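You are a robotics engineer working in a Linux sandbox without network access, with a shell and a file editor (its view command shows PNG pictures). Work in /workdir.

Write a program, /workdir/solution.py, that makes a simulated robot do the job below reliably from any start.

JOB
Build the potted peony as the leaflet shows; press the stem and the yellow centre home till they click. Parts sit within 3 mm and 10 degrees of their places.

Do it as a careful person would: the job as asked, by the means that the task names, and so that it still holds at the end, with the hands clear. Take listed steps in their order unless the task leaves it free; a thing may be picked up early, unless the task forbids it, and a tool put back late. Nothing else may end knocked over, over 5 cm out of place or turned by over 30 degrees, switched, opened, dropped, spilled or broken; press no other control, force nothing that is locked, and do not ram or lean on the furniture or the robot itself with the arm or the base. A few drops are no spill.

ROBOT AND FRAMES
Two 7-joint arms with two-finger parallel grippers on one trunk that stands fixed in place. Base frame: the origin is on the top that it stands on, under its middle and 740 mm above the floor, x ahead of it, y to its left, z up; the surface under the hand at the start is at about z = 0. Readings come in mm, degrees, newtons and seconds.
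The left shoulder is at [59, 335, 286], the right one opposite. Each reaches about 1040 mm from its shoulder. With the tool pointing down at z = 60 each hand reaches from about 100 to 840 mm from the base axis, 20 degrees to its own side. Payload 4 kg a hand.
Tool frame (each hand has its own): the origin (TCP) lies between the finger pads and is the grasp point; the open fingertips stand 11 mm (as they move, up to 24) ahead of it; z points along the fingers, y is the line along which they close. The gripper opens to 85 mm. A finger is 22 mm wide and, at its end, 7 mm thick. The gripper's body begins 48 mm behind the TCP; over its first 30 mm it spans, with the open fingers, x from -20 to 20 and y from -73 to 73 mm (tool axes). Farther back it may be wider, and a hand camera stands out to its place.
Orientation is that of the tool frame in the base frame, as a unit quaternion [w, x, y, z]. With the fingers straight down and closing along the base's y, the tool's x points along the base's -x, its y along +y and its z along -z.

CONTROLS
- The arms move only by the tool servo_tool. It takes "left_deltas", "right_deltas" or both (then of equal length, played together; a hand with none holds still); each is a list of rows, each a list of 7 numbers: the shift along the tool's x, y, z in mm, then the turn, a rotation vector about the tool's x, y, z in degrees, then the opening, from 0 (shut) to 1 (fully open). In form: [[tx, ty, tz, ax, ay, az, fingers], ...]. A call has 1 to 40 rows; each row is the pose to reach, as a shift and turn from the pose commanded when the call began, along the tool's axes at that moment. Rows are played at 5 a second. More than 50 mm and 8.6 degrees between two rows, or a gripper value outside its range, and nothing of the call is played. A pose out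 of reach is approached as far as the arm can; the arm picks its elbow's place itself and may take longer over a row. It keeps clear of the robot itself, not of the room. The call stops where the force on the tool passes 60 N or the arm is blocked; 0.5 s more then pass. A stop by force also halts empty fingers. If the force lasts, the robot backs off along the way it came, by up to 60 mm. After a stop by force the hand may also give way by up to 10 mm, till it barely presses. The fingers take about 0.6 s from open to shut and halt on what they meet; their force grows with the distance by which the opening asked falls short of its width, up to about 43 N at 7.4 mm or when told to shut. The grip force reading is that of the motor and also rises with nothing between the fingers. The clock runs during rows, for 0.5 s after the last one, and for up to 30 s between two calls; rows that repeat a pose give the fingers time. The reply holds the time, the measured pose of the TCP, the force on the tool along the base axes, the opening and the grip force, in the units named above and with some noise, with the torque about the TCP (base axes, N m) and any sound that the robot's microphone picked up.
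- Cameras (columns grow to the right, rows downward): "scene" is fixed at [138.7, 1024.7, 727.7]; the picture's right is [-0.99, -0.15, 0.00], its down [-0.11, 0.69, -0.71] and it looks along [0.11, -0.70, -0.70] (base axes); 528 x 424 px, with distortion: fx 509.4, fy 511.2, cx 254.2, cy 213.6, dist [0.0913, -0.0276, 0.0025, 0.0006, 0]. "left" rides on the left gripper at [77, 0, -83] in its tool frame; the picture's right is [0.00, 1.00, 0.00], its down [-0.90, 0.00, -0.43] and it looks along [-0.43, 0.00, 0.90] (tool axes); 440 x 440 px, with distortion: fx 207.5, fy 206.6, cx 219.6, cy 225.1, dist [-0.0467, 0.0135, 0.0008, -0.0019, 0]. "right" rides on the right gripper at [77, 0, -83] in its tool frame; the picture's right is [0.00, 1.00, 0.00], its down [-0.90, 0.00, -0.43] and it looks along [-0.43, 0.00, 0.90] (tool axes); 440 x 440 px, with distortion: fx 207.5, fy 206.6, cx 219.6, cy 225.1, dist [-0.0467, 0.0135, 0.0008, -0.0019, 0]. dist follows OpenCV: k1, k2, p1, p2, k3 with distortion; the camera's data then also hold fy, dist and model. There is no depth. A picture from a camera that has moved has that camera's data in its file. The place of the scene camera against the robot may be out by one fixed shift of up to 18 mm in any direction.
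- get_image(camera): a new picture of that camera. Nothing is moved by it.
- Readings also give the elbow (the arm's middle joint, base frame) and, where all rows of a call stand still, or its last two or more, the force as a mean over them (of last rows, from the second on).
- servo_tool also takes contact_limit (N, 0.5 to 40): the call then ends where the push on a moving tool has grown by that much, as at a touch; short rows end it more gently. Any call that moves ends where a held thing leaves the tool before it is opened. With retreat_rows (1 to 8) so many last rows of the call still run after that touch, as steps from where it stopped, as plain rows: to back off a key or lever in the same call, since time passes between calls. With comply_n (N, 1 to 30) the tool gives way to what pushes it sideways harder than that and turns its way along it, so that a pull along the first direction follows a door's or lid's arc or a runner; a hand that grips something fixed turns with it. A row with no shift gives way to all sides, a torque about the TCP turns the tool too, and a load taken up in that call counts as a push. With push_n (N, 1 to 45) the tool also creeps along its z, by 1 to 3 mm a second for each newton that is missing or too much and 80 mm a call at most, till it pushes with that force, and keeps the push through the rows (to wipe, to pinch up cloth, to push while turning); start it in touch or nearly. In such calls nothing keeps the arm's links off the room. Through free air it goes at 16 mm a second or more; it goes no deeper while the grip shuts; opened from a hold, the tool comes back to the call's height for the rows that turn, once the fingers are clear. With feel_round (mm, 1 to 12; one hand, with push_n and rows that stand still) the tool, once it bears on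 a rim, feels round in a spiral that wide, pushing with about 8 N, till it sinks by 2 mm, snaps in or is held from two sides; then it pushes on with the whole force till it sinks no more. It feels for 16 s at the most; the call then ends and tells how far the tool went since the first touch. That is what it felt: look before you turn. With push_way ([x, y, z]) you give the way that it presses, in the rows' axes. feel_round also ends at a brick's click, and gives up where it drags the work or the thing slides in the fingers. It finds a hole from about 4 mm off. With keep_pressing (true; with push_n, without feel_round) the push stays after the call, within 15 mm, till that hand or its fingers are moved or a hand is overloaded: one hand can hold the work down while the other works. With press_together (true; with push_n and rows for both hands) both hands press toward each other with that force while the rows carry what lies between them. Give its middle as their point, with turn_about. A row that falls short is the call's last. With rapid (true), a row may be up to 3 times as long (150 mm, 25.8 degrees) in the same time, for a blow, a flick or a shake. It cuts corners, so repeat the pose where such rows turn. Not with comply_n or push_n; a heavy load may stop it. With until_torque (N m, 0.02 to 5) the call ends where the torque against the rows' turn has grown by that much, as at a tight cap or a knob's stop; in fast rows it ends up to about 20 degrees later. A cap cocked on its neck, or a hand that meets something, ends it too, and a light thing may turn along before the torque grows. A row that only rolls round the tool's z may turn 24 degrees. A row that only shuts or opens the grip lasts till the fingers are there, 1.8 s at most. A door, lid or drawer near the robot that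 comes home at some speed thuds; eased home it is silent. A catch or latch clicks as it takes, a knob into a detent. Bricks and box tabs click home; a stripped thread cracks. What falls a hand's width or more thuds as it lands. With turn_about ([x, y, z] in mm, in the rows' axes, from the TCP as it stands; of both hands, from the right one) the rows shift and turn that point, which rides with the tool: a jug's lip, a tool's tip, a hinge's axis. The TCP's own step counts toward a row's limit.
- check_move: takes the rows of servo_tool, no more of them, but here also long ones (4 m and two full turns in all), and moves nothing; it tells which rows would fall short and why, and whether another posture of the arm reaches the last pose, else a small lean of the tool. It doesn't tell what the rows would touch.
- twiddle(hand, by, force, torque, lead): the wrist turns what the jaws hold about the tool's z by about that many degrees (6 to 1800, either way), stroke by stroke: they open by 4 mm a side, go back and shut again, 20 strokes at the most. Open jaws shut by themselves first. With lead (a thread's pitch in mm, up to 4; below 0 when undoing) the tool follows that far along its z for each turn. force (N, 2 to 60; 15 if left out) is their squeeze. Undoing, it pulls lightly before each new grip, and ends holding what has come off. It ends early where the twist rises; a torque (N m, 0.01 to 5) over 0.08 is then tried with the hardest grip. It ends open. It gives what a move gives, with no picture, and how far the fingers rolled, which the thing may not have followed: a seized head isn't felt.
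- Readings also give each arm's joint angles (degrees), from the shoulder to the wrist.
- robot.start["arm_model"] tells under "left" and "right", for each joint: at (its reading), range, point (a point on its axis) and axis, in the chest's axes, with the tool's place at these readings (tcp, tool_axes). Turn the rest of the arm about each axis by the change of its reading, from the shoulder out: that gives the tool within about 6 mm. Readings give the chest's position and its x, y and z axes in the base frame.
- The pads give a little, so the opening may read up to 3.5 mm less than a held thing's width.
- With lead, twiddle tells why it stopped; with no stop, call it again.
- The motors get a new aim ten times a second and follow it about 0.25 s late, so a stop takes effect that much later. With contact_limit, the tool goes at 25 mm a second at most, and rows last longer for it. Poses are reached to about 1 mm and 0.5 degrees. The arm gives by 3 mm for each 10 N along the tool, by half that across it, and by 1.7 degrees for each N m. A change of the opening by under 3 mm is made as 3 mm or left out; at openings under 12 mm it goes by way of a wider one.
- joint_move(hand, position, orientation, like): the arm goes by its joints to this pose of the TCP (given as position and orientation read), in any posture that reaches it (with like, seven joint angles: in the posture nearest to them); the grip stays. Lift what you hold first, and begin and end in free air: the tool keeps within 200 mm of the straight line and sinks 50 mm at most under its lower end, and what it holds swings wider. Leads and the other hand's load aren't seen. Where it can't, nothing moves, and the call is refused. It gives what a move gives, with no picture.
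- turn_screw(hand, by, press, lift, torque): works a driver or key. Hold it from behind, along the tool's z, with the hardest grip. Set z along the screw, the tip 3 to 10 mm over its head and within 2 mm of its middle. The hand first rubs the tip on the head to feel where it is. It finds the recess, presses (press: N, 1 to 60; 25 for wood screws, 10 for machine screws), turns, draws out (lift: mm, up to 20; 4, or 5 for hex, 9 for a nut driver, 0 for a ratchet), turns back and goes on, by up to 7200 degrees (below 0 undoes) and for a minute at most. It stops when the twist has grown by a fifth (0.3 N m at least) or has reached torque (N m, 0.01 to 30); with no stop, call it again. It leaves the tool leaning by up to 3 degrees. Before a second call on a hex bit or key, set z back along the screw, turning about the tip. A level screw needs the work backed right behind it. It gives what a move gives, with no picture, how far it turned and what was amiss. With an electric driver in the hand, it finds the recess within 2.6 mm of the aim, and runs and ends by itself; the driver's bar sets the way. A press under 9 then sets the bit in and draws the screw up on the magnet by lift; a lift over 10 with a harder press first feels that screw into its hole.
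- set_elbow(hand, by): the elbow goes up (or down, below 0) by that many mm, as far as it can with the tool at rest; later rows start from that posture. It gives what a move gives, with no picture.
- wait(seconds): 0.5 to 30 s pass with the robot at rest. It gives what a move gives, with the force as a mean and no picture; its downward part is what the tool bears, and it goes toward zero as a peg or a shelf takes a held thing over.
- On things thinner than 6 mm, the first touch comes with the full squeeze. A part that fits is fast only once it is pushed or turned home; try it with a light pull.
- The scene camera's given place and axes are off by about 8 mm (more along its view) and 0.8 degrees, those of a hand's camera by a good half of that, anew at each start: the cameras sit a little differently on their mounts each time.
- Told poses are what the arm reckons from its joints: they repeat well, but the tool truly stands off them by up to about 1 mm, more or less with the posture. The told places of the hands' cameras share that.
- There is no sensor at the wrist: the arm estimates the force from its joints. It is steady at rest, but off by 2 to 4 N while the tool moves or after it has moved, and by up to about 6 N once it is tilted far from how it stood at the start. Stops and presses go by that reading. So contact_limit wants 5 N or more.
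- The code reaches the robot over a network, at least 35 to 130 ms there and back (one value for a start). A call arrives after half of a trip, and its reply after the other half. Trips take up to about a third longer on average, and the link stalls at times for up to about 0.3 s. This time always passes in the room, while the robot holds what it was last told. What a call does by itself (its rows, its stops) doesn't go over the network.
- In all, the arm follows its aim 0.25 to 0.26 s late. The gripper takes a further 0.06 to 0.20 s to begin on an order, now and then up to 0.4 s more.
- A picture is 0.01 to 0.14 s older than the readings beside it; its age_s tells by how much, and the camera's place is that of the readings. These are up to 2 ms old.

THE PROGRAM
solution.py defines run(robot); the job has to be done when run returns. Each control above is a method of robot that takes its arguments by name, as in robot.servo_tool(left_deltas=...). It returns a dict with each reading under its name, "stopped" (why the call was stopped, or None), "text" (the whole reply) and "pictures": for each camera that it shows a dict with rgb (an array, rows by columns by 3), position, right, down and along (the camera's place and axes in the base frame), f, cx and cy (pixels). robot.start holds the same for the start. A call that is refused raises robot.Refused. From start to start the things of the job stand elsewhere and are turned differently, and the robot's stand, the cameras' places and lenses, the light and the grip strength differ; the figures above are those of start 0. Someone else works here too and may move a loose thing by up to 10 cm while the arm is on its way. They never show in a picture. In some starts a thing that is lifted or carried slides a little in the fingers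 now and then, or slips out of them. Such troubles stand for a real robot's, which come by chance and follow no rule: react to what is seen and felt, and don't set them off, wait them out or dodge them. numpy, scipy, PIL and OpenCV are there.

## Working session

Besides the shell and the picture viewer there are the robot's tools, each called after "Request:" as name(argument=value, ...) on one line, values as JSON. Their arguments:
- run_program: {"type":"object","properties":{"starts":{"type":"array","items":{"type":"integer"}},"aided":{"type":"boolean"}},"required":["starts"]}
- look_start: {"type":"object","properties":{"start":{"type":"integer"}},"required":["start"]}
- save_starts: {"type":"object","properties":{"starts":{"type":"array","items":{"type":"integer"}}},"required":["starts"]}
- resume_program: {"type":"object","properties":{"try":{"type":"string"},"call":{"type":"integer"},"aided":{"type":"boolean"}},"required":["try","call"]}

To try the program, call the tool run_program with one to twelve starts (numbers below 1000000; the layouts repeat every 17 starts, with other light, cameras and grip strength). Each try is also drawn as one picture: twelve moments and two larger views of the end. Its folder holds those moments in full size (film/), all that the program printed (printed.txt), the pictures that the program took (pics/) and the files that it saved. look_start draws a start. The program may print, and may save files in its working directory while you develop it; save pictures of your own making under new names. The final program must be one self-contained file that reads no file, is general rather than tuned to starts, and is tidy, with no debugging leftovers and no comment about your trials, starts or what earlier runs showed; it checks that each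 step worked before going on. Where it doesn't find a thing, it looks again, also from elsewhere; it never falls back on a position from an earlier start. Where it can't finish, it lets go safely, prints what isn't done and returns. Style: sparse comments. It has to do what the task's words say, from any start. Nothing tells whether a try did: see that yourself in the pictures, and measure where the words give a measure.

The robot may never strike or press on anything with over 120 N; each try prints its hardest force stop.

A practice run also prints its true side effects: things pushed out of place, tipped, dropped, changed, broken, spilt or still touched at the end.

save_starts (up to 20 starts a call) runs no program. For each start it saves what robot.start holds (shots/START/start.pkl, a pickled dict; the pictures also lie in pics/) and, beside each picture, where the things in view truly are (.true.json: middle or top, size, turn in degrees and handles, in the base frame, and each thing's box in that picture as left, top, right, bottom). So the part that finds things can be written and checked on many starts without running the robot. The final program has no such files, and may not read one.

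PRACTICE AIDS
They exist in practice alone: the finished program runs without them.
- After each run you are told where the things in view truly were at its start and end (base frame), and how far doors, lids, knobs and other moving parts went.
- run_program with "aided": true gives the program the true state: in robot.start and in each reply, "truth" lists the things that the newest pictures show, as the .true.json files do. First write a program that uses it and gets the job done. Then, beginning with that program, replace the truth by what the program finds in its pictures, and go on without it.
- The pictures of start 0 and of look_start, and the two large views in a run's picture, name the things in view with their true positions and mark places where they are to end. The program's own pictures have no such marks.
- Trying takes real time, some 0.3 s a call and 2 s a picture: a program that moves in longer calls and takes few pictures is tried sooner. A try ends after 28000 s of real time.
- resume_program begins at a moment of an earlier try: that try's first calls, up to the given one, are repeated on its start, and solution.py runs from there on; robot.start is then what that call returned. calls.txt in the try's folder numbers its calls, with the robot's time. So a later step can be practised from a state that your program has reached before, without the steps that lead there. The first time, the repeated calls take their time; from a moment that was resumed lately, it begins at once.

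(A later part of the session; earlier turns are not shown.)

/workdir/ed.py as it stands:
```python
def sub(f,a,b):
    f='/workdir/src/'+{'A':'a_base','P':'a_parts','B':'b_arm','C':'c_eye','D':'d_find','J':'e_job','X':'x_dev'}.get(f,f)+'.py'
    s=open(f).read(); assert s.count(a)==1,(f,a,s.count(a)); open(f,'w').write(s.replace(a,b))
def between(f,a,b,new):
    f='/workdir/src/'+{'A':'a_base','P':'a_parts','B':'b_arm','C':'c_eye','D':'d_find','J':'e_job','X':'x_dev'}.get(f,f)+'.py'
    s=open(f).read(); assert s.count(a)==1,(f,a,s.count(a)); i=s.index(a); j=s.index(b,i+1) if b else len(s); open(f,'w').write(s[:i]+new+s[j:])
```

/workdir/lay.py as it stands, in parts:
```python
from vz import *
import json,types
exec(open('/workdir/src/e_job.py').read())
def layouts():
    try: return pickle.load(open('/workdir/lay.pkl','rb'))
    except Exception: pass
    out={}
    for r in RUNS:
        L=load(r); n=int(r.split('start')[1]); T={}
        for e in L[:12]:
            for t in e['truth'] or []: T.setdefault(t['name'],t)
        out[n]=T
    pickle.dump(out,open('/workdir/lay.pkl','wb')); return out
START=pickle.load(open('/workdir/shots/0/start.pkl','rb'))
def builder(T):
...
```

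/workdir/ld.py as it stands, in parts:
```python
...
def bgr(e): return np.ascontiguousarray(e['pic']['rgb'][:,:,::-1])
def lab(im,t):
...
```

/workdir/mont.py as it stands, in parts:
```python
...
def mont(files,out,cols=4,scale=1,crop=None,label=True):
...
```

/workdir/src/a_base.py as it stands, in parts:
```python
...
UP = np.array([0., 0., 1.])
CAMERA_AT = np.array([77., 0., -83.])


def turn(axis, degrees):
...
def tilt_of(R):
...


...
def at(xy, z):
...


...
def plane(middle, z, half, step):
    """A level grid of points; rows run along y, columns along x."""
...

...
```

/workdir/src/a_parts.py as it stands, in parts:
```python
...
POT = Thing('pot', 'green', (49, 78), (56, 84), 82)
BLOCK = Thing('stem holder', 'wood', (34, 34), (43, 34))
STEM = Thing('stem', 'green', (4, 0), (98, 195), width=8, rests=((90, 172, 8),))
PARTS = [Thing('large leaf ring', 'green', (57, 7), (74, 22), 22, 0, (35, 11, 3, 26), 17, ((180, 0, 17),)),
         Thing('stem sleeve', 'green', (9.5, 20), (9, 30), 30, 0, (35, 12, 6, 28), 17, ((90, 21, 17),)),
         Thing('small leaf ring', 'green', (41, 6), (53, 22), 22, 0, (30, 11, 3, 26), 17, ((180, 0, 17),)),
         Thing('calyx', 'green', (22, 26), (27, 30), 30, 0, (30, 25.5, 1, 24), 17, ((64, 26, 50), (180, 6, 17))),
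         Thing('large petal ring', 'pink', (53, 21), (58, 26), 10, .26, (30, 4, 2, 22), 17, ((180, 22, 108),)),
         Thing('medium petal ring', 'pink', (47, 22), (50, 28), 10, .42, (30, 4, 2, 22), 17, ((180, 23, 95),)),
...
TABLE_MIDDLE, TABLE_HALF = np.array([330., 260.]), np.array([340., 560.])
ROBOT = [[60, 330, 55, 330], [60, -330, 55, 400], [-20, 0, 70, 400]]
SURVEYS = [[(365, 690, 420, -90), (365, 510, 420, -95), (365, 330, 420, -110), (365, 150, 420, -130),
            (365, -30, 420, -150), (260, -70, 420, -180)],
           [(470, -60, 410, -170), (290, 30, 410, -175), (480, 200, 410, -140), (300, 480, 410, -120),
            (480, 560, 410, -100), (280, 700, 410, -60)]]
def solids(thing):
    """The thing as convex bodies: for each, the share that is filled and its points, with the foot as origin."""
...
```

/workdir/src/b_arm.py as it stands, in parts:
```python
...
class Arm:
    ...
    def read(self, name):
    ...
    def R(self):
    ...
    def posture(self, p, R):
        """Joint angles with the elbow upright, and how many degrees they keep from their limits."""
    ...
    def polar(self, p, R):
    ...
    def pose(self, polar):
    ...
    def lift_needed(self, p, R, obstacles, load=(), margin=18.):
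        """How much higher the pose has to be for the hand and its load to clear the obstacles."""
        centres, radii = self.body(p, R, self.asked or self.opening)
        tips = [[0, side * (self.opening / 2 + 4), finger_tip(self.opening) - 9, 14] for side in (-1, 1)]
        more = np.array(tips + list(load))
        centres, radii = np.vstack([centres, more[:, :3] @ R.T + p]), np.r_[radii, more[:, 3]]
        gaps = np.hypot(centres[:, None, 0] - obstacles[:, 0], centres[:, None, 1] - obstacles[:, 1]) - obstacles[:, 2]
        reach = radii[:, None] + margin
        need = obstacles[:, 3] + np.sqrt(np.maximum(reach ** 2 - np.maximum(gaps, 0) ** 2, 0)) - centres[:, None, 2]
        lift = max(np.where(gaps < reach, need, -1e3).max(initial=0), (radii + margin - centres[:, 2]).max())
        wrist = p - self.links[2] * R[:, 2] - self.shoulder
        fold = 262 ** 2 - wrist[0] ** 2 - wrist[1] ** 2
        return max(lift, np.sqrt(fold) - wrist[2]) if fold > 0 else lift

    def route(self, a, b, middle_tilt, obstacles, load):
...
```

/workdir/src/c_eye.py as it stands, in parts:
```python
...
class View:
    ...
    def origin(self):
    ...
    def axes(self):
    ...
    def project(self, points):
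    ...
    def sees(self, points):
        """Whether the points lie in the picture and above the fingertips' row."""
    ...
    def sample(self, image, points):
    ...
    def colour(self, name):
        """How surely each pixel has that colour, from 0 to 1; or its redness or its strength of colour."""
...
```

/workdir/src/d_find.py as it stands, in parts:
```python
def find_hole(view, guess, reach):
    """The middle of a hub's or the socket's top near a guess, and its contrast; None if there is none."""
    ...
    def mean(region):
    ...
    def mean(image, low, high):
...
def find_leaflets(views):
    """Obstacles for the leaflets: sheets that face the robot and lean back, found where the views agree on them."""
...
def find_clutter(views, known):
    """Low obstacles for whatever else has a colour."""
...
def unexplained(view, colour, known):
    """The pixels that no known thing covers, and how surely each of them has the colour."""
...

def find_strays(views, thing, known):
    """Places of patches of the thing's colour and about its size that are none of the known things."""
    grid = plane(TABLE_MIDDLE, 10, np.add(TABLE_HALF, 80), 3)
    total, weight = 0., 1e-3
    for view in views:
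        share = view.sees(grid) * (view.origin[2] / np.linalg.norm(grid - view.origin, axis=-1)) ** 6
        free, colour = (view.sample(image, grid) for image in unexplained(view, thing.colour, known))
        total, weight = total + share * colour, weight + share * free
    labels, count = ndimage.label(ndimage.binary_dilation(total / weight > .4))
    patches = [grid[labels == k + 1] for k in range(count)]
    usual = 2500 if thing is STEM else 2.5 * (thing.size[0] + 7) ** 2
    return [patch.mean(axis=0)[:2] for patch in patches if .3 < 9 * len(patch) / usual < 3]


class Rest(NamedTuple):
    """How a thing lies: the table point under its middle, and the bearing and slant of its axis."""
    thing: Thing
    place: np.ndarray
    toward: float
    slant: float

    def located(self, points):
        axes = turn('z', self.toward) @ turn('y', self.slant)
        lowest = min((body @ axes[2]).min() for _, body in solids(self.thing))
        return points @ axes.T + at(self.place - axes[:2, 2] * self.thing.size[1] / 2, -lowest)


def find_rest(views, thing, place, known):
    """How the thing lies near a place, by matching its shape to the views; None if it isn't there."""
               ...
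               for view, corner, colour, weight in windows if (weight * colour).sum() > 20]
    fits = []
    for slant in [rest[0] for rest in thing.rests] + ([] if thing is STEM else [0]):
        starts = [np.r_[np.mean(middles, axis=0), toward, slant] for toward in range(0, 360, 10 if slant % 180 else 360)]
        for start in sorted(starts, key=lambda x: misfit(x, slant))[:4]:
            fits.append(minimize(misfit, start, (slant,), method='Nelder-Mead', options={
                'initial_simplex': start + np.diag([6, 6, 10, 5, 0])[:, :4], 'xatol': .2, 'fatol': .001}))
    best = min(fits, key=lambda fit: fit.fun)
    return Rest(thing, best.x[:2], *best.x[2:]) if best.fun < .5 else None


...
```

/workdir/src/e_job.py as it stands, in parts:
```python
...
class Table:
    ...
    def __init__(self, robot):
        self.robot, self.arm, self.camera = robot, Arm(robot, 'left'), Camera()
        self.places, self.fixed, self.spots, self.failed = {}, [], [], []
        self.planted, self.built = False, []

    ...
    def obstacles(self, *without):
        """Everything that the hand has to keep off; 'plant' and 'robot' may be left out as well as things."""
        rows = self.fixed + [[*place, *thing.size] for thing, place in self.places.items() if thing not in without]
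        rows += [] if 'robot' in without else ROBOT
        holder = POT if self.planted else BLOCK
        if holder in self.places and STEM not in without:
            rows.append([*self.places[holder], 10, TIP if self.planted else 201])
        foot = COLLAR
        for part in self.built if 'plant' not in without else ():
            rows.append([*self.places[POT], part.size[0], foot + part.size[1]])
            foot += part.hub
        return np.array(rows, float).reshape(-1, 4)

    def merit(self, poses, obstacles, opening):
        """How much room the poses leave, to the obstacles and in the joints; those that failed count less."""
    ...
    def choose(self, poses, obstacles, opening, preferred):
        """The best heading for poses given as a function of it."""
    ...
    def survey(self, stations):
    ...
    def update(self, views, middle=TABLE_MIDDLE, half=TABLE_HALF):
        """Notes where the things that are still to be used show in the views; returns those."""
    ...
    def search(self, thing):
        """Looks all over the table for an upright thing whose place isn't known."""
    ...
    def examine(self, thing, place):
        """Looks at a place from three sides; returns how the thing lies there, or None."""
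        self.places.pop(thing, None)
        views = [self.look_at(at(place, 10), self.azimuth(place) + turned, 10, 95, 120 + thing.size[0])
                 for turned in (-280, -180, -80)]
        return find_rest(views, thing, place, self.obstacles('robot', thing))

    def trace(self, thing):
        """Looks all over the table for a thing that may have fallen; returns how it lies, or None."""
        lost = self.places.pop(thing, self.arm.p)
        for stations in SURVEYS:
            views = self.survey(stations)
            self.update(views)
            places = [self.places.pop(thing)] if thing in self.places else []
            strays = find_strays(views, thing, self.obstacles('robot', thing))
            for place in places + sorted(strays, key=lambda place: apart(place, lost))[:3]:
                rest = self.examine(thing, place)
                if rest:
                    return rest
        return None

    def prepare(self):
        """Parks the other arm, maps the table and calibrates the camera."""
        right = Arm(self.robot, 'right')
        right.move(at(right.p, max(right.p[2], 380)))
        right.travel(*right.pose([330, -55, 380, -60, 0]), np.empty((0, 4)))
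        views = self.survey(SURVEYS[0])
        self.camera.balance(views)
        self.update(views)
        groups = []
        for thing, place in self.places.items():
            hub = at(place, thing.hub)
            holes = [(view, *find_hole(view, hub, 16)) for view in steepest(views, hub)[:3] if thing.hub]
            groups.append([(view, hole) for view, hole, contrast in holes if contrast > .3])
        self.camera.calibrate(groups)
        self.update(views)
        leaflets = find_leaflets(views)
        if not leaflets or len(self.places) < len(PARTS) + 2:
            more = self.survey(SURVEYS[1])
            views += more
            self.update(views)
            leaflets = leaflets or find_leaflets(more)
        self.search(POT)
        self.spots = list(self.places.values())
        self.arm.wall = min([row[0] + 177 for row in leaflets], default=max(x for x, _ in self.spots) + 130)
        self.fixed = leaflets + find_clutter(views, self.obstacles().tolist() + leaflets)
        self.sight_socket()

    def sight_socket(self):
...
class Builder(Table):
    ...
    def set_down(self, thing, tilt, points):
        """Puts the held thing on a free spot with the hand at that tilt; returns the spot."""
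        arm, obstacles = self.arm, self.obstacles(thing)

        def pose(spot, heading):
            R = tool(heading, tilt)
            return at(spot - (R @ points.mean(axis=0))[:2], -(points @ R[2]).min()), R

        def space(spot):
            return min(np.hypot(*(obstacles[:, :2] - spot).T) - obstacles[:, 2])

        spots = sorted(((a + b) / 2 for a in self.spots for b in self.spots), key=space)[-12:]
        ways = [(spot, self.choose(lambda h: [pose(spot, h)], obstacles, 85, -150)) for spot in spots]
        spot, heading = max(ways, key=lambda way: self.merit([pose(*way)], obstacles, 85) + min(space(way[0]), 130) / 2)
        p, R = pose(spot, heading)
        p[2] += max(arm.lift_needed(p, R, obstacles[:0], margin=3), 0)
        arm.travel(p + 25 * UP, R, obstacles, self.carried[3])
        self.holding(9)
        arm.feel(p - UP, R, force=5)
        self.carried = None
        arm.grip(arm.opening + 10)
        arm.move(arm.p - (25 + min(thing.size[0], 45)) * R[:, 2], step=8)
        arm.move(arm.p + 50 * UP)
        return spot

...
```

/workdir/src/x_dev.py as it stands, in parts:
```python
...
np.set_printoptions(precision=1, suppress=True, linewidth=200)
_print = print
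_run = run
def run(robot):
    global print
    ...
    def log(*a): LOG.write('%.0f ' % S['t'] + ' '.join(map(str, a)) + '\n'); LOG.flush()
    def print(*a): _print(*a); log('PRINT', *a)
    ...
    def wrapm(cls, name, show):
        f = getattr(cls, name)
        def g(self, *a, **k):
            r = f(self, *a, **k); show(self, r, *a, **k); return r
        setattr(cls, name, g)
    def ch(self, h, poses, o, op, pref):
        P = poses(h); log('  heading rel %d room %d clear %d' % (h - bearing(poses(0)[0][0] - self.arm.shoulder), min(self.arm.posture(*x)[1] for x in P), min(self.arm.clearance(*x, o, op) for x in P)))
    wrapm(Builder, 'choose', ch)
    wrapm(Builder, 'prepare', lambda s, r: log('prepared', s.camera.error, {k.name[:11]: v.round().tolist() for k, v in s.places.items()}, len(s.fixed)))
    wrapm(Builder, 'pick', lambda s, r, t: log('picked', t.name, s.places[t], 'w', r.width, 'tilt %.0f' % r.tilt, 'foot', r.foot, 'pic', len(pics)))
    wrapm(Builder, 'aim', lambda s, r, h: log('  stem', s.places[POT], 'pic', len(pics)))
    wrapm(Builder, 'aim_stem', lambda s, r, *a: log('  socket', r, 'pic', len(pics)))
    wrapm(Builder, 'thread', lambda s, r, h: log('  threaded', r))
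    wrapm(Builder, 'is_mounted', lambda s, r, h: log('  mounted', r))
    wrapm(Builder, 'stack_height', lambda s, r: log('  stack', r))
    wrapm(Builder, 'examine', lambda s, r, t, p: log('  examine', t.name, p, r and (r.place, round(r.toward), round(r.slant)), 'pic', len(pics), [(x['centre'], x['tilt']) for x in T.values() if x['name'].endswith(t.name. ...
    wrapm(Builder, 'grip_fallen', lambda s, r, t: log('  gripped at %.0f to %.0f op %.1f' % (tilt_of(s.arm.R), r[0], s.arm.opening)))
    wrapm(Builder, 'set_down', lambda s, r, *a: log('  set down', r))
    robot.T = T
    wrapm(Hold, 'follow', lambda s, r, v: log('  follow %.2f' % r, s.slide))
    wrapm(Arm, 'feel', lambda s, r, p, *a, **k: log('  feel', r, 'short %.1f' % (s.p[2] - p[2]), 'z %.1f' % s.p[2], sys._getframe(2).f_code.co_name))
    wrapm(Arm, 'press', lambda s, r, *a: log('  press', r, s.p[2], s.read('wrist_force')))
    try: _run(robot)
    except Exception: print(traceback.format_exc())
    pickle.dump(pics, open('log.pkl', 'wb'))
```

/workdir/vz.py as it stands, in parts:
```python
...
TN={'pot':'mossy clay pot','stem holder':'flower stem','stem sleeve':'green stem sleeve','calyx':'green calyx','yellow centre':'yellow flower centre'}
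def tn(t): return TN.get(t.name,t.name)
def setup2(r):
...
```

Request:
run_program(starts=[38,43], aided=true)

```text
start 38: the program ran to its end; ended at 688 s after 371 calls; force stops 0; side effects: none; picture: runs/016_start38/film.png
truly, at the start (base frame, mm): mossy clay pot middle [340.0, 199.0, 41.0], turned -91.0 degrees; large leaf ring middle [441.0, 616.0, 11.0], turned -173.0 degrees; green stem sleeve middle [193.0, 484.0, 15.0], turned -36.0 degrees; small leaf ring middle [183.0, 56.0, 11.0], turned 73.0 degrees; green calyx middle [294.0, 493.0, 15.0], turned 81.0 degrees; large petal ring middle [526.0, 66.0, 13.0], turned 77.0 degrees; medium petal ring middle [280.0, 372.0, 14.0], turned 51.0 degrees; small petal ring middle [280.0, 612.0, 14.0], turned -50.0 degrees; tiny petal ring middle [162.0, 602.0, 12.0], turned 25.0 degrees; flower stem middle [498.0, 398.0, 104.0], turned -83.0 degrees; yellow flower centre middle [399.0, 403.0, 13.0], turned 3.0 degrees; teal succulent middle [350.0, -97.0, 25.0], turned -16.0 degrees; red berry cluster middle [428.0, -97.0, 26.0], turned 58.0 degrees; drilled block middle [498.0, 398.0, 17.0], turned -83.0 degrees; teal succulent middle [272.0, -97.0, 25.0], turned -90.0 degrees; peony leaflet middle [644.0, 370.0, 133.0], turned -90.0 degrees
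truly, at the end (base frame, mm): mossy clay pot middle [340.0, 199.0, 41.0], turned -91.0 degrees; large leaf ring middle [481.0, 695.0, 11.0], turned -92.0 degrees; green stem sleeve middle [68.0, 505.0, 8.0], turned 72.0 degrees; small leaf ring middle [168.0, 63.0, 11.0], turned -114.0 degrees; green calyx middle [434.0, 445.0, 15.0], turned 49.0 degrees; large petal ring middle [261.0, 434.0, 13.0], turned -28.0 degrees; medium petal ring middle [303.0, 315.0, 14.0], turned 35.0 degrees; small petal ring middle [300.0, 599.0, 14.0], turned 105.0 degrees; tiny petal ring middle [180.0, 478.0, 12.0], turned -147.0 degrees; flower stem middle [325.0, 502.0, 6.0], turned -96.0 degrees; yellow flower centre middle [172.0, 609.0, 12.0], turned -46.0 degrees; teal succulent middle [272.0, -97.0, 25.0], turned -90.0 degrees; pine cone middle [272.0, -173.0, 30.0], turned -53.0 degrees; drilled board middle [350.0, -645.0, 9.0], turned -90.0 degrees; teal succulent middle [350.0, -97.0, 25.0], turned -16.0 degrees; cream rose middle [350.0, -173.0, 26.0], turned 21.0 degrees
medium petal ring the medium petal ring is not where it was
The peony is built.

start 43: the program ran to its end; ended at 712 s after 389 calls; force stops 0; side effects: none; picture: runs/016_start43/film.png
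truly, at the start (base frame, mm): mossy clay pot middle [397.0, 246.0, 41.0], turned 46.0 degrees; large leaf ring middle [440.0, 536.0, 11.0], turned -169.0 degrees; green stem sleeve middle [391.0, -7.0, 15.0], turned -95.0 degrees; small leaf ring middle [230.0, -65.0, 11.0], turned 110.0 degrees; green calyx middle [229.0, 481.0, 15.0], turned -37.0 degrees; large petal ring middle [463.0, 81.0, 13.0], turned -84.0 degrees; medium petal ring middle [168.0, 90.0, 14.0], turned -127.0 degrees; small petal ring middle [114.0, 508.0, 14.0], turned -112.0 degrees; tiny petal ring middle [257.0, 315.0, 12.0], turned -74.0 degrees; flower stem middle [358.0, 397.0, 104.0], turned -99.0 degrees; yellow flower centre middle [257.0, 203.0, 13.0], turned 39.0 degrees; teal succulent middle [350.0, -197.0, 25.0], turned -16.0 degrees; red berry cluster middle [428.0, -197.0, 26.0], turned 58.0 degrees; drilled block middle [358.0, 397.0, 17.0], turned -99.0 degrees; teal succulent middle [272.0, -197.0, 25.0], turned -90.0 degrees; peony leaflet middle [644.0, 270.0, 133.0], turned -90.0 degrees
truly, at the end (base frame, mm): mossy clay pot middle [397.0, 246.0, 41.0], turned 46.0 degrees; large leaf ring middle [487.0, 527.0, 11.0], turned -100.0 degrees; green stem sleeve middle [160.0, 414.0, 8.0], turned -42.0 degrees; small leaf ring middle [224.0, -73.0, 11.0], turned -101.0 degrees; green calyx middle [136.0, 374.0, 15.0], turned -135.0 degrees; large petal ring middle [317.0, 530.0, 13.0], turned 104.0 degrees; medium petal ring middle [437.0, 141.0, 14.0], turned 10.0 degrees; small petal ring middle [205.0, 36.0, 14.0], turned 92.0 degrees; tiny petal ring middle [284.0, 399.0, 12.0], turned 43.0 degrees; flower stem middle [262.0, -12.0, 6.0], turned 171.0 degrees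; yellow flower centre middle [214.0, 208.0, 13.0], turned -27.0 degrees; teal succulent middle [272.0, -197.0, 25.0], turned -90.0 degrees; wreath ring middle [385.0, -491.0, 13.0], turned -90.0 degrees; teal succulent middle [350.0, -197.0, 25.0], turned -16.0 degrees; pine cone middle [272.0, -273.0, 30.0], turned -53.0 degrees; drilled board middle [350.0, -745.0, 9.0], turned -90.0 degrees
The peony is built.
```

```bash
cd /workdir && for r in 38 43; do grep "examine\|set down\|!!" runs/016_start$r/log.txt | sed 's/array//; s/examine//' | cut -c1-150; done; cat > w7.py <<'E'
from vz import *
from mont import mont
import sys,re
ims=[]
for r in sys.argv[1:]:
    L,cam,S=setup2(r)
    for m in re.finditer(r'examine (.*?) \[.*pic (\d+)',open(f'runs/{r}/log.txt').read()):
        nm={'stem':'flower stem'}.get(m[1],TN.get(m[1],m[1])); k=int(m[2]); t=L[k-1]['T'][nm]; col=[]
        if t['tilt']<20: continue
        for e in L[k-3:k-1]:
            v=e['v']; c=np.array(t['centre']); px=v.project(c).astype(int); h=int((max(t['size'])*.62+6)*207/((c-v.origin)@v.axes[2]))
            im=cv2.copyMakeBorder(bgr(e),400,400,400,400,0)[px[1]+400-h:px[1]+400+h,px[0]+400-h:px[0]+400+h]
            col.append(cv2.resize(im,(165,165),interpolation=cv2.INTER_CUBIC) if im.size else np.zeros((165,165,3),np.uint8))
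        ims.append(lab(np.vstack(col),nm[:11]+' %d'%t['tilt']))
mont(ims,'v/a.png',cols=8,label=False)
E
python3 w7.py 016_start38 016_start43
```

```text
60    large leaf ring [441.2 616.5] (([440.6, 617.1]), 0, 0) pic 15 [([441.0, 616.0, 11.0], 0), ([526.0, 66.0, 13.0], 0)]
96   !! [428.7, 591.2, 372.9] 26.7  ['heard: thud']
100   set down [441.2 616.5]
116    large leaf ring [481. 695.] (([479.3, 696.7]), -6, 0) pic 22 [([481.0, 695.0, 11.0], 180), ([526.0, 66.0, 13.0], 0)]
138    stem sleeve [192.2 484.2] (([192.1, 484.8]), 10, 0) pic 25 [([193.0, 484.0, 15.0], 0)]
163   !! [169.4, 486.4, 220.6] 26.7  ['heard: thud']
165   set down [192.2 484.2]
180    stem sleeve [ 68. 505.] (([ 66.9, 504.3]), 342, 90) pic 32 [([68.0, 505.0, 8.0], 90)]
201    small leaf ring [182.8  51.8] (([182.8,  53. ]), 0, 0) pic 35 [([183.0, 56.0, 11.0], 0), ([280.0, 612.0, 14.0], 0)]
228   !! [182.6, 79.7, 472.0] 27.6  ['heard: thud']
232   set down [182.8  51.8]
250    small leaf ring [168.  63.] (([169. ,  66.6]), -2, 0) pic 42 [([168.0, 63.0, 11.0], 0), ([280.0, 612.0, 14.0], 0)]
265    calyx [293.2 493.4] (([293.1, 493.4]), 12, 0) pic 45 [([294.0, 493.0, 15.0], 0)]
293   !! [334.1, 490.5, 538.3] 26.7  ['heard: thud, thud']
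296   set down [360.3 494. ]
314    calyx [434. 445.] (([434.1, 442.1]), 137, 68) pic 52 [([434.0, 445.0, 15.0], 64)]
337    large petal ring [526.7  63.8] (([525.2,  66.5]), 10, 2) pic 55 [([481.0, 695.0, 11.0], 180), ([526.0, 66.0, 13.0], 0)]
381   !! [192.5, 467.3, 397.9] 26.7  ['heard: thud']
384   set down [192.2 484.2]
403    large petal ring [261. 434.] (([258.4, 437.1]), 9, -1) pic 62 [([481.0, 695.0, 11.0], 180), ([261.0, 434.0, 13.0], 0)]
417    medium petal ring [279.3 371.7] (([302.2, 317.7]), 11, -1) pic 65 [([303.0, 315.0, 14.0], 0)]
438    small petal ring [279.1 612.7] (([279.8, 612.4]), 4, -2) pic 69 [([168.0, 63.0, 11.0], 0), ([280.0, 612.0, 14.0], 0)]
471   set down [301.1 609.3]
493    small petal ring [300. 599.] (([300.1, 598.9]), 3, -1) pic 76 [([168.0, 63.0, 11.0], 0), ([300.0, 599.0, 14.0], 0)]
506    tiny petal ring [160.3 602.2] (([160.6, 602. ]), 5, 0) pic 79 [([162.0, 602.0, 12.0], 0)]
538   set down [160.9 602. ]
559    tiny petal ring [180. 478.] (([178.6, 478.6]), 13, 176) pic 86 [([180.0, 478.0, 12.0], 179)]
576    yellow centre [394.3 401.7] None pic 89 [([399.0, 403.0, 13.0], 0)]
601   !! [144.4, 595.3, 253.6] 33.3  ['heard: thud']
603   set down [160.9 602. ]
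618    yellow centre [172. 609.] (([171.1, 609.4]), 208, 81) pic 96 [([172.0, 609.0, 12.0], 80)]
650   set down [360.3 494. ]
670    stem [325. 502.] (([321.3, 504.6]), 168, 95) pic 102 [([325.0, 502.0, 6.0], 91)]
60    large leaf ring [438.9 535.8] None pic 15 [([440.0, 536.0, 11.0], 0), ([463.0, 81.0, 13.0], 0)]
90   !! [411.5, 535.7, 394.0] 27.6  ['heard: thud, thud']
93   set down [438.9 535.8]
110    large leaf ring [487. 527.] None pic 22 [([487.0, 527.0, 11.0], 0), ([463.0, 81.0, 13.0], 0)]
127    stem sleeve [390.5  -7.7] None pic 25 [([391.0, -7.0, 15.0], 0)]
156   !! [177.9, 239.9, 193.7] 26.7  ['heard: thud']
158   set down [171.3 219.5]
174    stem sleeve [160. 414.] (([159.4, 414.8]), 46, 90) pic 32 [([160.0, 414.0, 8.0], 90)]
193    small leaf ring [229.7 -68.4] (([230.7, -67.6]), -8, 0) pic 35 [([230.0, -65.0, 11.0], 0), ([114.0, 508.0, 14.0], 0)]
224   set down [229.7 -68.4]
245    small leaf ring [225. -74.] (([227.4, -68. ]), 5, 1) pic 42 [([225.0, -74.0, 11.0], 180), ([114.0, 508.0, 14.0], 0)]
256    calyx [228.3 480.4] (([228.4, 481.2]), 7, 1) pic 45 [([229.0, 481.0, 15.0], 0)]
285   set down [346.3   7.2]
300    calyx [352.   9.] None pic 52 [([352.0, 9.0, 15.0], 63)]
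314    large petal ring [463.5  83.5] (([462.9,  82.9]), 8, -3) pic 55 [([487.0, 527.0, 11.0], 0), ([463.0, 81.0, 13.0], 0)]
348   !! [224.3, 464.2, 433.3] 27.6  ['heard: thud']
351   set down [228.3 480.4]
369    large petal ring [317. 530.] (([319.2, 527.6]), 2, 180) pic 62 [([487.0, 527.0, 11.0], 0), ([317.0, 530.0, 13.0], 180)]
397    medium petal ring [167.  90.] (([167.8,  89.8]), 4, 0) pic 65 [([168.0, 90.0, 14.0], 0)]
419   !! [410.6, 43.5, 409.5] 26.7  ['heard: thud']
422   set down [426.8  37.5]
438    medium petal ring [437. 141.] (([437.3, 141.1]), 5, -3) pic 72 [([437.0, 141.0, 14.0], 0)]
451    small petal ring [112.6 507.7] (([113.2, 507.9]), 2, -1) pic 75 [([225.0, -74.0, 11.0], 180), ([114.0, 508.0, 14.0], 0)]
484   set down [167.  90.]
488   !! [89.9, 128.3, 425.7] 26.7  ['heard: thud']
504    small petal ring [205.  36.] (([204.8,  35.8]), 6, -2) pic 82 [([225.0, -74.0, 11.0], 180), ([205.0, 36.0, 14.0], 0)]
520    tiny petal ring [255.7 315.3] (([257.2, 316.1]), 9, -2) pic 85 [([257.0, 315.0, 12.0], 0)]
552   set down [242.9 341.5]
572    tiny petal ring [284. 399.] (([283.5, 398.1]), 5, -1) pic 92 [([284.0, 399.0, 12.0], 0)]
594    yellow centre [255.7 197.8] (([256.6, 203.9]), 14, -2) pic 95 [([257.0, 203.0, 13.0], 0)]
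622   !! [213.7, 219.5, 228.7] 34.0  ['heard: thud']
624   set down [211.3 202.6]
640    yellow centre [214. 208.] (([212.9, 208.5]), 3, 0) pic 102 [([214.0, 208.0, 13.0], 0)]
668   !! [321.3, 105.6, 401.3] 18.3  ['heard: thud']
672   set down [346.3   7.2]
688    stem [262. -12.] (([259.6,  17.8]), 89, 94) pic 108 [([262.0, -12.0, 6.0], 91)]
```

View /workdir/v/a.png

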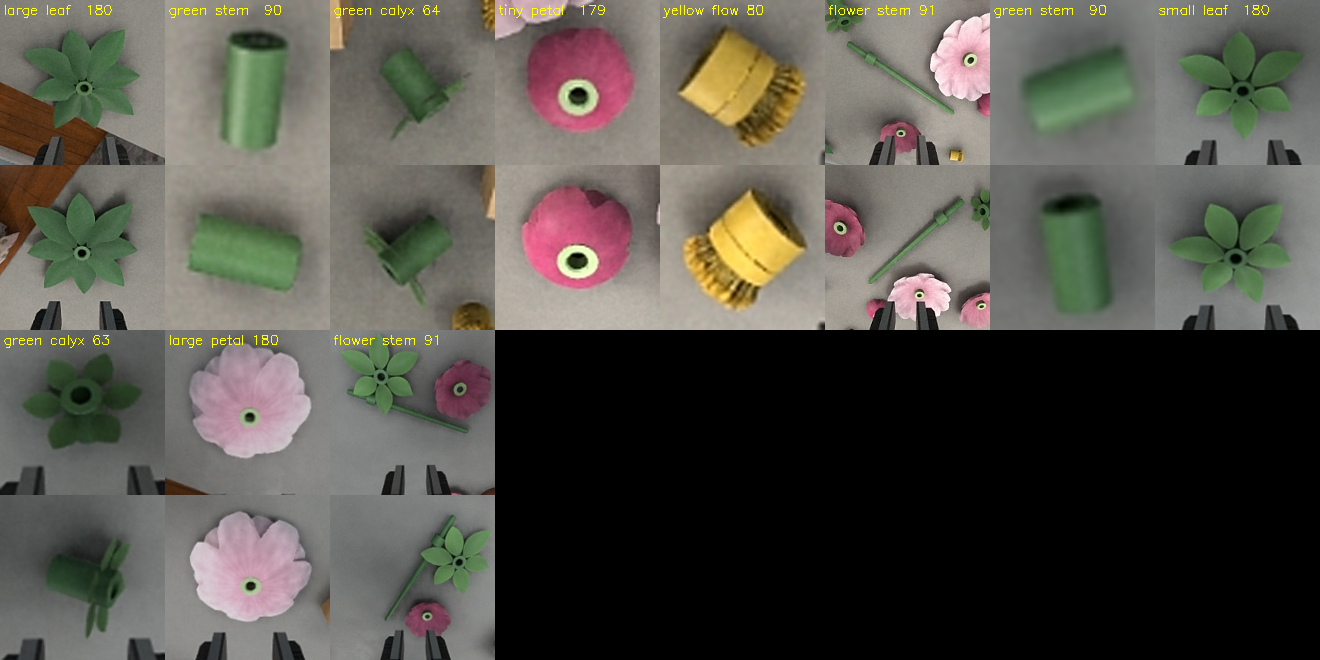

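```bash
cd /workdir && cat >> vz.py <<'E'
import re
TN['stem']='flower stem'
BY={t.name:t for t in PARTS+[STEM,POT,BLOCK]}
def examined(r):
    L,cam,S=setup2(r); lf=find_leaflets(S)
    for m in re.finditer(r'examine (.*?) \[(.*?)\].*pic (\d+)',open(f'runs/{r}/log.txt').read()):
        th=BY[m[1]]; k=int(m[3]); e=L[k-1]
        known=lf+[[*p,*BY[n].size] for n,p in e['places'].items() if n!=th.name]
        yield th,[x['v'] for x in L[k-3:k]],np.array(m[2].split(),float),np.array(known),e['T'][tn(th)]
E
cat > w8.py <<'E'
from vz import *
from mont import mont
ims=[]
for r in ('016_start38','016_start43'):
    for th,V,place,known,t in examined(r):
        if th.colour=='green' and th.size[0]>20 and th is not STEM:
            s=[]
            for z in range(0,32,3):
                g=plane(t['centre'],z,th.size[0]+5,1); M=np.array([v.sample(v.colour('green'),g) for v in V]); ok=np.all([v.sees(g) for v in V],0)
                M/=np.percentile(M,90,axis=(1,2),keepdims=True); s.append(M.std(0)[ok].mean())
            print(r[9:],th.name,t['tilt'],(np.array(s)*100).round())
        if find_rest(V,th,place,known) is None:
            col=[]
            for v in V:
                c=np.array(t['centre']); px=v.project(c).astype(int); h=int((max(t['size'])*.62+30)*207/((c-v.origin)@v.axes[2]))
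                f,m=unexplained(v,th.colour,known)
                for im in (v.rgb[...,::-1],np.dstack([(1-f)*200,m*255,m*255])):
                    im=cv2.copyMakeBorder(im.astype(np.uint8),400,400,400,400,0)[px[1]+400-h:px[1]+400+h,px[0]+400-h:px[0]+400+h]
                    col.append(cv2.resize(im,(130,130)))
            ims.append(np.hstack(col))
mont(ims,'v/a.png',cols=1,label=False)
E
python3 w8.py
```

```text
38 large leaf ring 0 [ 6.  4.  2.  2.  3.  5.  7.  9. 12. 13. 15.]
38 large leaf ring 180 [10.  8.  6.  3.  2.  2.  5.  7. 10. 12. 15.]
38 small leaf ring 0 [ 6.  4.  2.  2.  4.  7.  9. 11. 14. 16. 18.]
38 small leaf ring 0 [ 6.  3.  2.  2.  5.  7.  9. 11. 14. 16. 18.]
38 calyx 0 [36. 34. 31. 29. 26. 24. 20. 16.  9.  6. 16.]
38 calyx 64 [18. 15. 14. 12. 11. 11. 11. 13. 14. 17. 19.]
43 large leaf ring 0 [ 6.  4.  2.  1.  3.  5.  7.  9. 11. 12. 14.]
43 large leaf ring 0 [ 6.  4.  2.  1.  3.  4.  6.  8. 10. 12. 14.]
43 small leaf ring 0 [ 7.  4.  2.  2.  5.  7. 10. 13. 15. 18. 20.]
43 small leaf ring 180 [16. 13. 10.  6.  3.  2.  4.  7. 11. 14. 17.]
43 calyx 0 [35. 32. 28. 26. 24. 22. 18. 13.  7.  4.  8.]
43 calyx 63 [24. 21. 18. 15. 13. 12. 12. 14. 17. 20. 24.]Traceback (most recent call last):
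  File "/workdir/w8.py", line 21, in <module>
    mont(ims,'v/a.png',cols=1,label=False)
    ~~~~^^^^^^^^^^^^^^^^^^^^^^^^^^^^^^^^^^
  File "/workdir/mont.py", line 10, in mont
    H=max(i.shape[0] for i in ims);W=max(i.shape[1] for i in ims)
ValueError: max() iterable argument is empty
```

View /workdir/v/a.png

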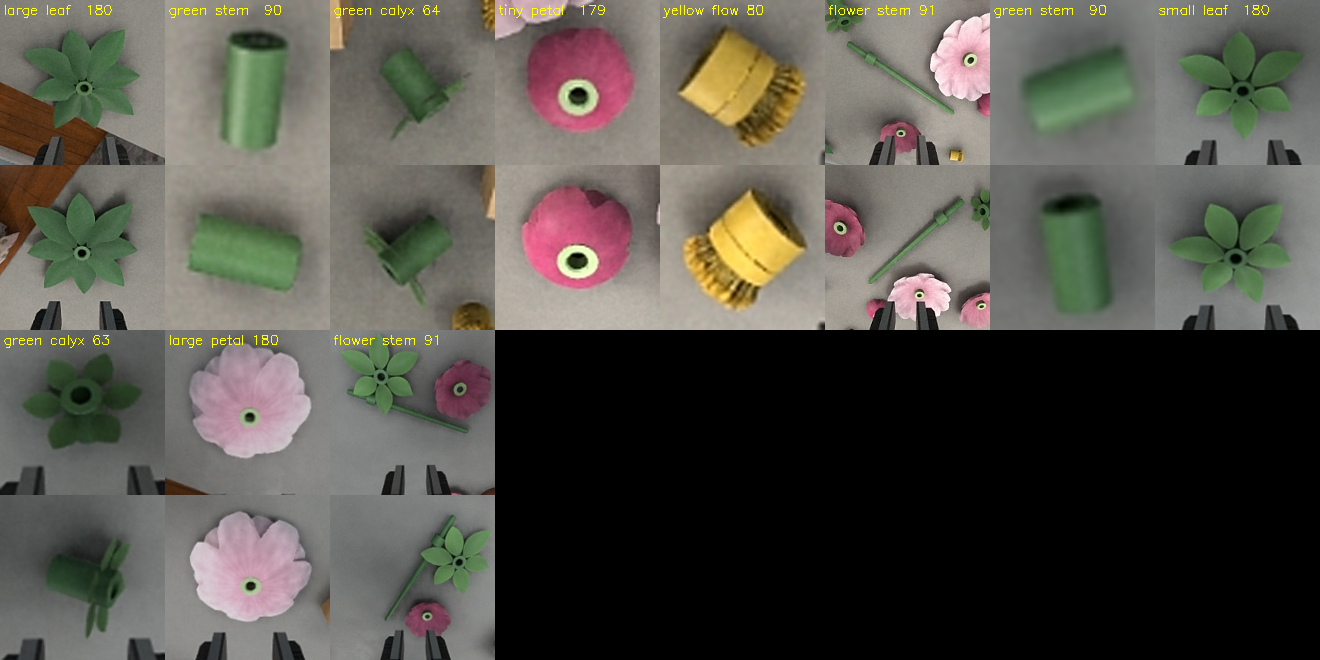

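```bash
cd /workdir && cat > w9.py <<'E'
from lay import *
b=builder(layouts()[0]); a=b.arm
print(a.links)
for tilt in (-75,-60,-45,48):
    print('tilt',tilt)
    for r in (200,300,400,500,600):
        print(r,' '.join('%3d'%max(a.posture(*a.pose([r,-20,45,h,tilt]))[1],-9) for h in range(-340,-10,20)))
E
python3 w9.py
```

```text
[np.float64(420.7747734833922), np.float64(314.45872543149443), np.float64(309.50003231017604)]
tilt -75
200  -9  -9  -9  -9  -9   0   4  -9  -9  -9   4   0  -9  -9  -9  -9  -9
300  -9  -9  -9  -9  -9  -2   7  -9  -9  -9   7  -2  -9  -9  -9  -9  -9
400  -9  -3   1  -1  -9  -9   8  -8  -9  -8   8  -9  -9  -1   1  -3  -9
500  -9  -9  -6  12   3  -9  -8   2  -9   2  -8  -9   3  12  -6  -9  -9
600  -9  -9  -9  -9  18   3  -9  -9  -9  -9  -9   3  18  -9  -9  -9  -9
tilt -60
200  -9  -9  -9  -9  -9   4  -9  -9  -9  -9  -9   4  -9  -9  -9  -9  -9
300  -9  -9  -7  -9  -9  -4  -9  -9  -9  -9  -9  -4  -9  -9  -7  -9  -9
400  -9  -2   1   0  -5  -9   1  -9  -9  -9   1  -9  -5   0   1  -2  -9
500  -9  -9  10  13   7  -4  -9  -7  -9  -7  -9  -4   7  13  10  -9  -9
600  -9  -9  -9  14  22  11  -5  -9  -9  -9  -5  11  22  14  -9  -9  -9
tilt -45
200  -9  -9  -9  -9  -9  -9  -9  -9  -9  -9  -9  -9  -9  -9  -9  -9  -9
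300  -9  -8  -5  -5  -9  -9  -9  -9  -9  -9  -9  -9  -9  -5  -5  -8  -9
400  -9  -2   3   5   2  -9  -9  -9  -9  -9  -9  -9   2   5   3  -2  -9
500  -5   5  12  16  16   9  -6  -9  -9  -9  -6   9  16  16  12   5  -5
600  -9  -9  -9  27  30  27  14  -4  -9  -4  14  27  30  27  -9  -9  -9
tilt 48
200  -9  -9  -9  16  40  59  54  51  50  51  54  59  40  16  -9  -9  -9
300  -9  -9  14  47  57  48  41  36  35  36  41  48  57  47  14  -9  -9
400  -9  12  48  60  48  37  27  20  18  20  27  37  48  60  48  12  -9
500  13  50  66  54  39  24   9  -3  -9  -3   9  24  39  54  66  50  13
600  19  60  64  47  25  -9  -9  -9  -9  -9  -9  -9  25  47  64  60  19
```

```bash
cd /workdir && cat > w9.py <<'E'
from lay import *
b=builder(layouts()[0]); a=b.arm
for tilt in (-75,-45):
  for r in (300,400,500):
    for h in (-320,-300,-280,-260,-240,-220):
        q,room=a.posture(*a.pose([r,-20,45,h,tilt])); print(tilt,r,h,None if q is None else q.round()[[0,1,3,4,5,6]],int(room),end=' | ' if h%40==0 else '\n')
E
python3 w9.py
```

```text
-75 300 -320 [  0.  75.  75. -20. 103. 170.] -9 | -75 300 -300 [-10.  72.  86. -29.  94. 169.] -9
-75 300 -280 [-20.  70.  99. -39.  84. 172.] -12 | -75 300 -260 [ -30.   69.  113.  -50.   74. -179.] -19
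-75 300 -240 [ -40.   71.  127.  -66.   67. -163.] -2 | -75 300 -220 [ -50.   80.  142.  -86.   66. -137.] 7
-75 400 -320 [  3.  84.  46. -26. 121. 160.] -3 | -75 400 -300 [ -5.  78.  63. -35. 107. 158.] 1
-75 400 -280 [-13.  73.  81. -45.  93. 161.] -1 | -75 400 -260 [-20.  69.  99. -58.  81. 170.] -10
-75 400 -240 [ -26.   69.  117.  -76.   73. -174.] -14 | -75 400 -220 [ -28.   74.  134.  -99.   78. -151.] 8
-75 500 -320 None -90 | -75 500 -300 [ -2.  92.  26. -46. 124. 139.] -6
-75 500 -280 [ -8.  80.  58. -51. 102. 147.] 12 | -75 500 -260 [-13.  73.  82. -63.  86. 157.] 3
-75 500 -240 [-16.  69. 103. -82.  76. 172.] -11 | -75 500 -220 [ -15.   69.  122. -107.   78. -169.] -8
-45 300 -320 [  3.  53.  98. -17.  72. 168.] -8 | -45 300 -300 [ -5.  51. 106. -27.  65. 165.] -5
-45 300 -280 [-13.  48. 116. -39.  57. 166.] -5 | -45 300 -260 [-19.  46. 127. -55.  48. 173.] -12
-45 300 -240 [ -25.   46.  140.  -82.   44. -171.] -10 | -45 300 -220 [ -27.   52.  154. -116.   52. -146.] -22
-45 400 -320 [  6.  61.  75. -18.  86. 162.] -2 | -45 400 -300 [ -0.  57.  86. -28.  76. 157.] 3
-45 400 -280 [ -6.  53.  98. -39.  65. 155.] 5 | -45 400 -260 [-11.  49. 112. -55.  54. 158.] 2
-45 400 -240 [-13.  46. 126. -79.  46. 169.] -9 | -45 400 -220 [ -11.   46.  140. -114.   47. -172.] -12
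-45 500 -320 [  8.  73.  44. -20. 103. 155.] 5 | -45 500 -300 [  3.  67.  60. -29.  90. 147.] 12
-45 500 -280 [ -2.  60.  77. -39.  75. 143.] 16 | -45 500 -260 [ -5.  54.  93. -52.  60. 144.] 16
-45 500 -240 [ -6.  50. 109. -74.  47. 151.] 9 | -45 500 -220 [  -3.   47.  123. -107.   41.  167.] -6
```

```bash
cd /workdir && python3 - <<'E'
from ed import *
sub('B',"""        fold = 262 ** 2 - wrist[0] ** 2 - wrist[1] ** 2
        return max(lift, np.sqrt(fold) - wrist[2]) if fold > 0 else lift
""","""        if np.linalg.norm(wrist + lift * UP) < FOLDED:
            return np.sqrt(FOLDED ** 2 - wrist[0] ** 2 - wrist[1] ** 2) - wrist[2]
        return lift
""")
sub('A',"CAMERA_AT = np.array([77., 0., -83.])\n","CAMERA_AT = np.array([77., 0., -83.])\nFOLDED = 262.   # the least distance from shoulder to wrist\n")
between('D',"def find_strays","class Rest",'''def colour_map(views, colour, known):
    """Where on TABLE_GRID the colour shows apart from the known things."""
    total, weight = 0., 1e-3
    for view in views:
        share = view.sees(TABLE_GRID) * (view.origin[2] / np.linalg.norm(TABLE_GRID - view.origin, axis=-1)) ** 6
        free, shown = (view.sample(image, TABLE_GRID) for image in unexplained(view, colour, known))
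        total, weight = total + share * shown, weight + share * free
    return ndimage.binary_dilation(total / weight > .4)


def find_strays(views, thing, known, background):
    """Places of new patches of the thing's colour and about its size."""
    labels, count = ndimage.label(colour_map(views, thing.colour, known) & ~ndimage.binary_dilation(background, iterations=2))
    patches = [TABLE_GRID[labels == k + 1] for k in range(count)]
    usual = 2500 if thing is STEM else 2.5 * (thing.size[0] + 7) ** 2
    return [patch.mean(axis=0)[:2] for patch in patches if .25 < 9 * len(patch) / usual < 3]


''')
sub('P',"ROBOT = [","TABLE_GRID = plane(TABLE_MIDDLE, 10, TABLE_HALF + 80, 3)\nROBOT = [")
sub('D',"""    return Rest(thing, best.x[:2], *best.x[2:]) if best.fun < .5 else None
""","""    if best.fun > .5:
        return None
    rest = Rest(thing, best.x[:2], *best.x[2:])
    if thing.name.endswith('leaf ring'):
        discs = [plane(rest.place, z, thing.size[0], 1) for z in (thing.rim[1] + 1, thing.hub - thing.rim[1] - 1)]
        spreads = [np.std([view.sample(view.colour('green'), disc) for view in views], axis=0).mean() for disc in discs]
        rest = rest._replace(slant=180 * np.argmin(spreads))
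    if rest.slant > 160 and thing.hub:
        holes = [find_hole(view, at(rest.place, thing.size[1]), 10) for view in views]
        rest = rest._replace(slant=180, place=np.mean([h[:2] for h, contrast in holes if contrast > .2] or [rest.place], axis=0))
    return rest
""")
sub('J',"self.places, self.fixed, self.spots, self.failed = {}, [], [], []","self.places, self.background = {}, {}\n        self.leaflets, self.clutter, self.spots, self.failed = [], [], [], []")
between('J','''        """Everything that the hand has to keep off''',"        holder = POT",'''        """Everything that the hand has to keep off; things, 'plant' and 'surroundings' may be left out."""
        rows = self.leaflets + [[*place, *thing.size] for thing, place in self.places.items() if thing not in without]
        rows += [] if 'surroundings' in without else ROBOT + self.clutter
''')
sub('J',"find_rest(views, thing, place, self.obstacles('robot', thing))","find_rest(views, thing, place, self.obstacles('surroundings', thing))")
sub('J',"find_strays(views, thing, self.obstacles('robot', thing))","find_strays(views, thing, self.obstacles('surroundings', thing), self.background[thing.colour])")
between('J',"        leaflets = find_leaflets(views)","        self.sight_socket()",'''        self.leaflets = find_leaflets(views)
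        if not self.leaflets or len(self.places) < len(PARTS) + 2:
            more = self.survey(SURVEYS[1])
            views += more
            self.update(views)
            self.leaflets = self.leaflets or find_leaflets(more)
        self.search(POT)
        self.spots = list(self.places.values())
        self.arm.wall = min([row[0] + 177 for row in self.leaflets], default=max(x for x, _ in self.spots) + 130)
        self.clutter = find_clutter(views, self.obstacles('surroundings').tolist() + ROBOT)
        self.background = {part.colour: colour_map(views, part.colour, self.obstacles('surroundings')) for part in PARTS[::4]}
''')
between('J',"        spots = sorted(((a + b)","        p, R = pose(spot, heading)",'''        spots = np.unique([np.round((a + b) / 80) * 40 for a in self.spots for b in self.spots], axis=0)
        spots = [spot for spot in spots if space(spot) > thing.size[0] + 15] or [max(spots, key=space)]
        ways = [(spot, self.choose(lambda h: [pose(spot, h)], obstacles, 85, -150)) for spot in spots]
        spot, heading = max(ways, key=lambda way: self.merit([pose(*way)], obstacles, 85)
                            + min(space(way[0]) - thing.size[0], 70) / 2)
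''')
sub('X',"len(s.fixed)","len(s.leaflets), len(s.clutter), s.arm.wall")
sub('X',"log('  set down', r))","log('  set down', r))\n    wrapm(Arm, 'grip', lambda s, r, o: s.p[2] < 200 and abs(tilt_of(s.R)) > 44 and log('  grip', round(o), s.opening, s.polar(s.p, s.R).round(), s.read('joint angles').round()))")
sub('X',"        P = poses(h); log(","        P = poses(h)\n        if sys._getframe(2).f_code.co_name != 'set_down': log(")
sub('X',"[(x['centre'], x['tilt']) for x in T.values() if x['name'].endswith(t.name.split()[-1]) and t.name.split()[0] in x['name']]","[(x['centre'], x['tilt']) for x in T.values() if x['name'] == TN.get(t.name, t.name)]")
sub('X',"_print = print\n","_print = print\nTN={'stem':'flower stem','stem sleeve':'green stem sleeve','calyx':'green calyx','yellow centre':'yellow flower centre'}\n")
E
cat > w10.py <<'E'
from vz import *
import time,sys
for r in sys.argv[1:]:
    for th,V,place,known,t in examined(r):
        if t['tilt']<20: continue
        t0=time.time(); R=find_rest(V,th,place,known); print(r[9:],th.name,t['centre'],t['tilt'],t['yaw'],R and (R.place,round(R.toward),round(R.slant)),'%.1fs'%(time.time()-t0))
        if th is STEM:
            from mont import mont
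            ims=[]
            for v in V:
                im=v.rgb[...,::-1].astype(np.uint8).copy(); im[...,2]=np.maximum(im[...,2],v.colour('green')*255)
                for s,p in solids(th): cv2.polylines(im,[cv2.convexHull((v.project(R.located(p))*16).astype(np.int32))],True,(255,0,0),1,cv2.LINE_AA,4)
                ims.append(im[:300])
            if '38' in r: mont(ims,'v/a.png',cols=3,label=False)
E
python3 w10.py 016_start38 016_start43
```

```text
38 large leaf ring [481.0, 695.0, 11.0] 180 -92.0 (array([479.55, 695.08]), 6, 180) 0.3s
38 stem sleeve [68.0, 505.0, 8.0] 90 72.0 (array([ 66.36, 504.63]), 162, 91) 0.2s
38 calyx [434.0, 445.0, 15.0] 64 49.0 (array([434.01, 442.03]), 137, 68) 0.7s
38 tiny petal ring [180.0, 478.0, 12.0] 179 -147.0 (array([179.86, 478.74]), 13, 180) 0.2s
38 yellow centre [172.0, 609.0, 12.0] 80 -46.0 (array([171.09, 609.38]), 208, 81) 0.2s
38 stem [325.0, 502.0, 6.0] 91 -96.0 (array([321.26, 504.57]), 168, 95) 0.7s
43 stem sleeve [160.0, 414.0, 8.0] 90 -42.0 (array([159.54, 414.76]), 47, 89) 0.2s
43 small leaf ring [225.0, -74.0, 11.0] 180 -105.0 (array([225.63, -70.45]), 5, 180) 0.3s
43 calyx [352.0, 9.0, 15.0] 63 -88.0 (array([352.68,   7.09]), 216, 62) 0.5s
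43 large petal ring [317.0, 530.0, 13.0] 180 104.0 (array([317.35, 528.42]), 3, 180) 0.2s
43 stem [262.0, -12.0, 6.0] 91 171.0 (array([261.13, -15.51]), 90, 92) 0.5s
```

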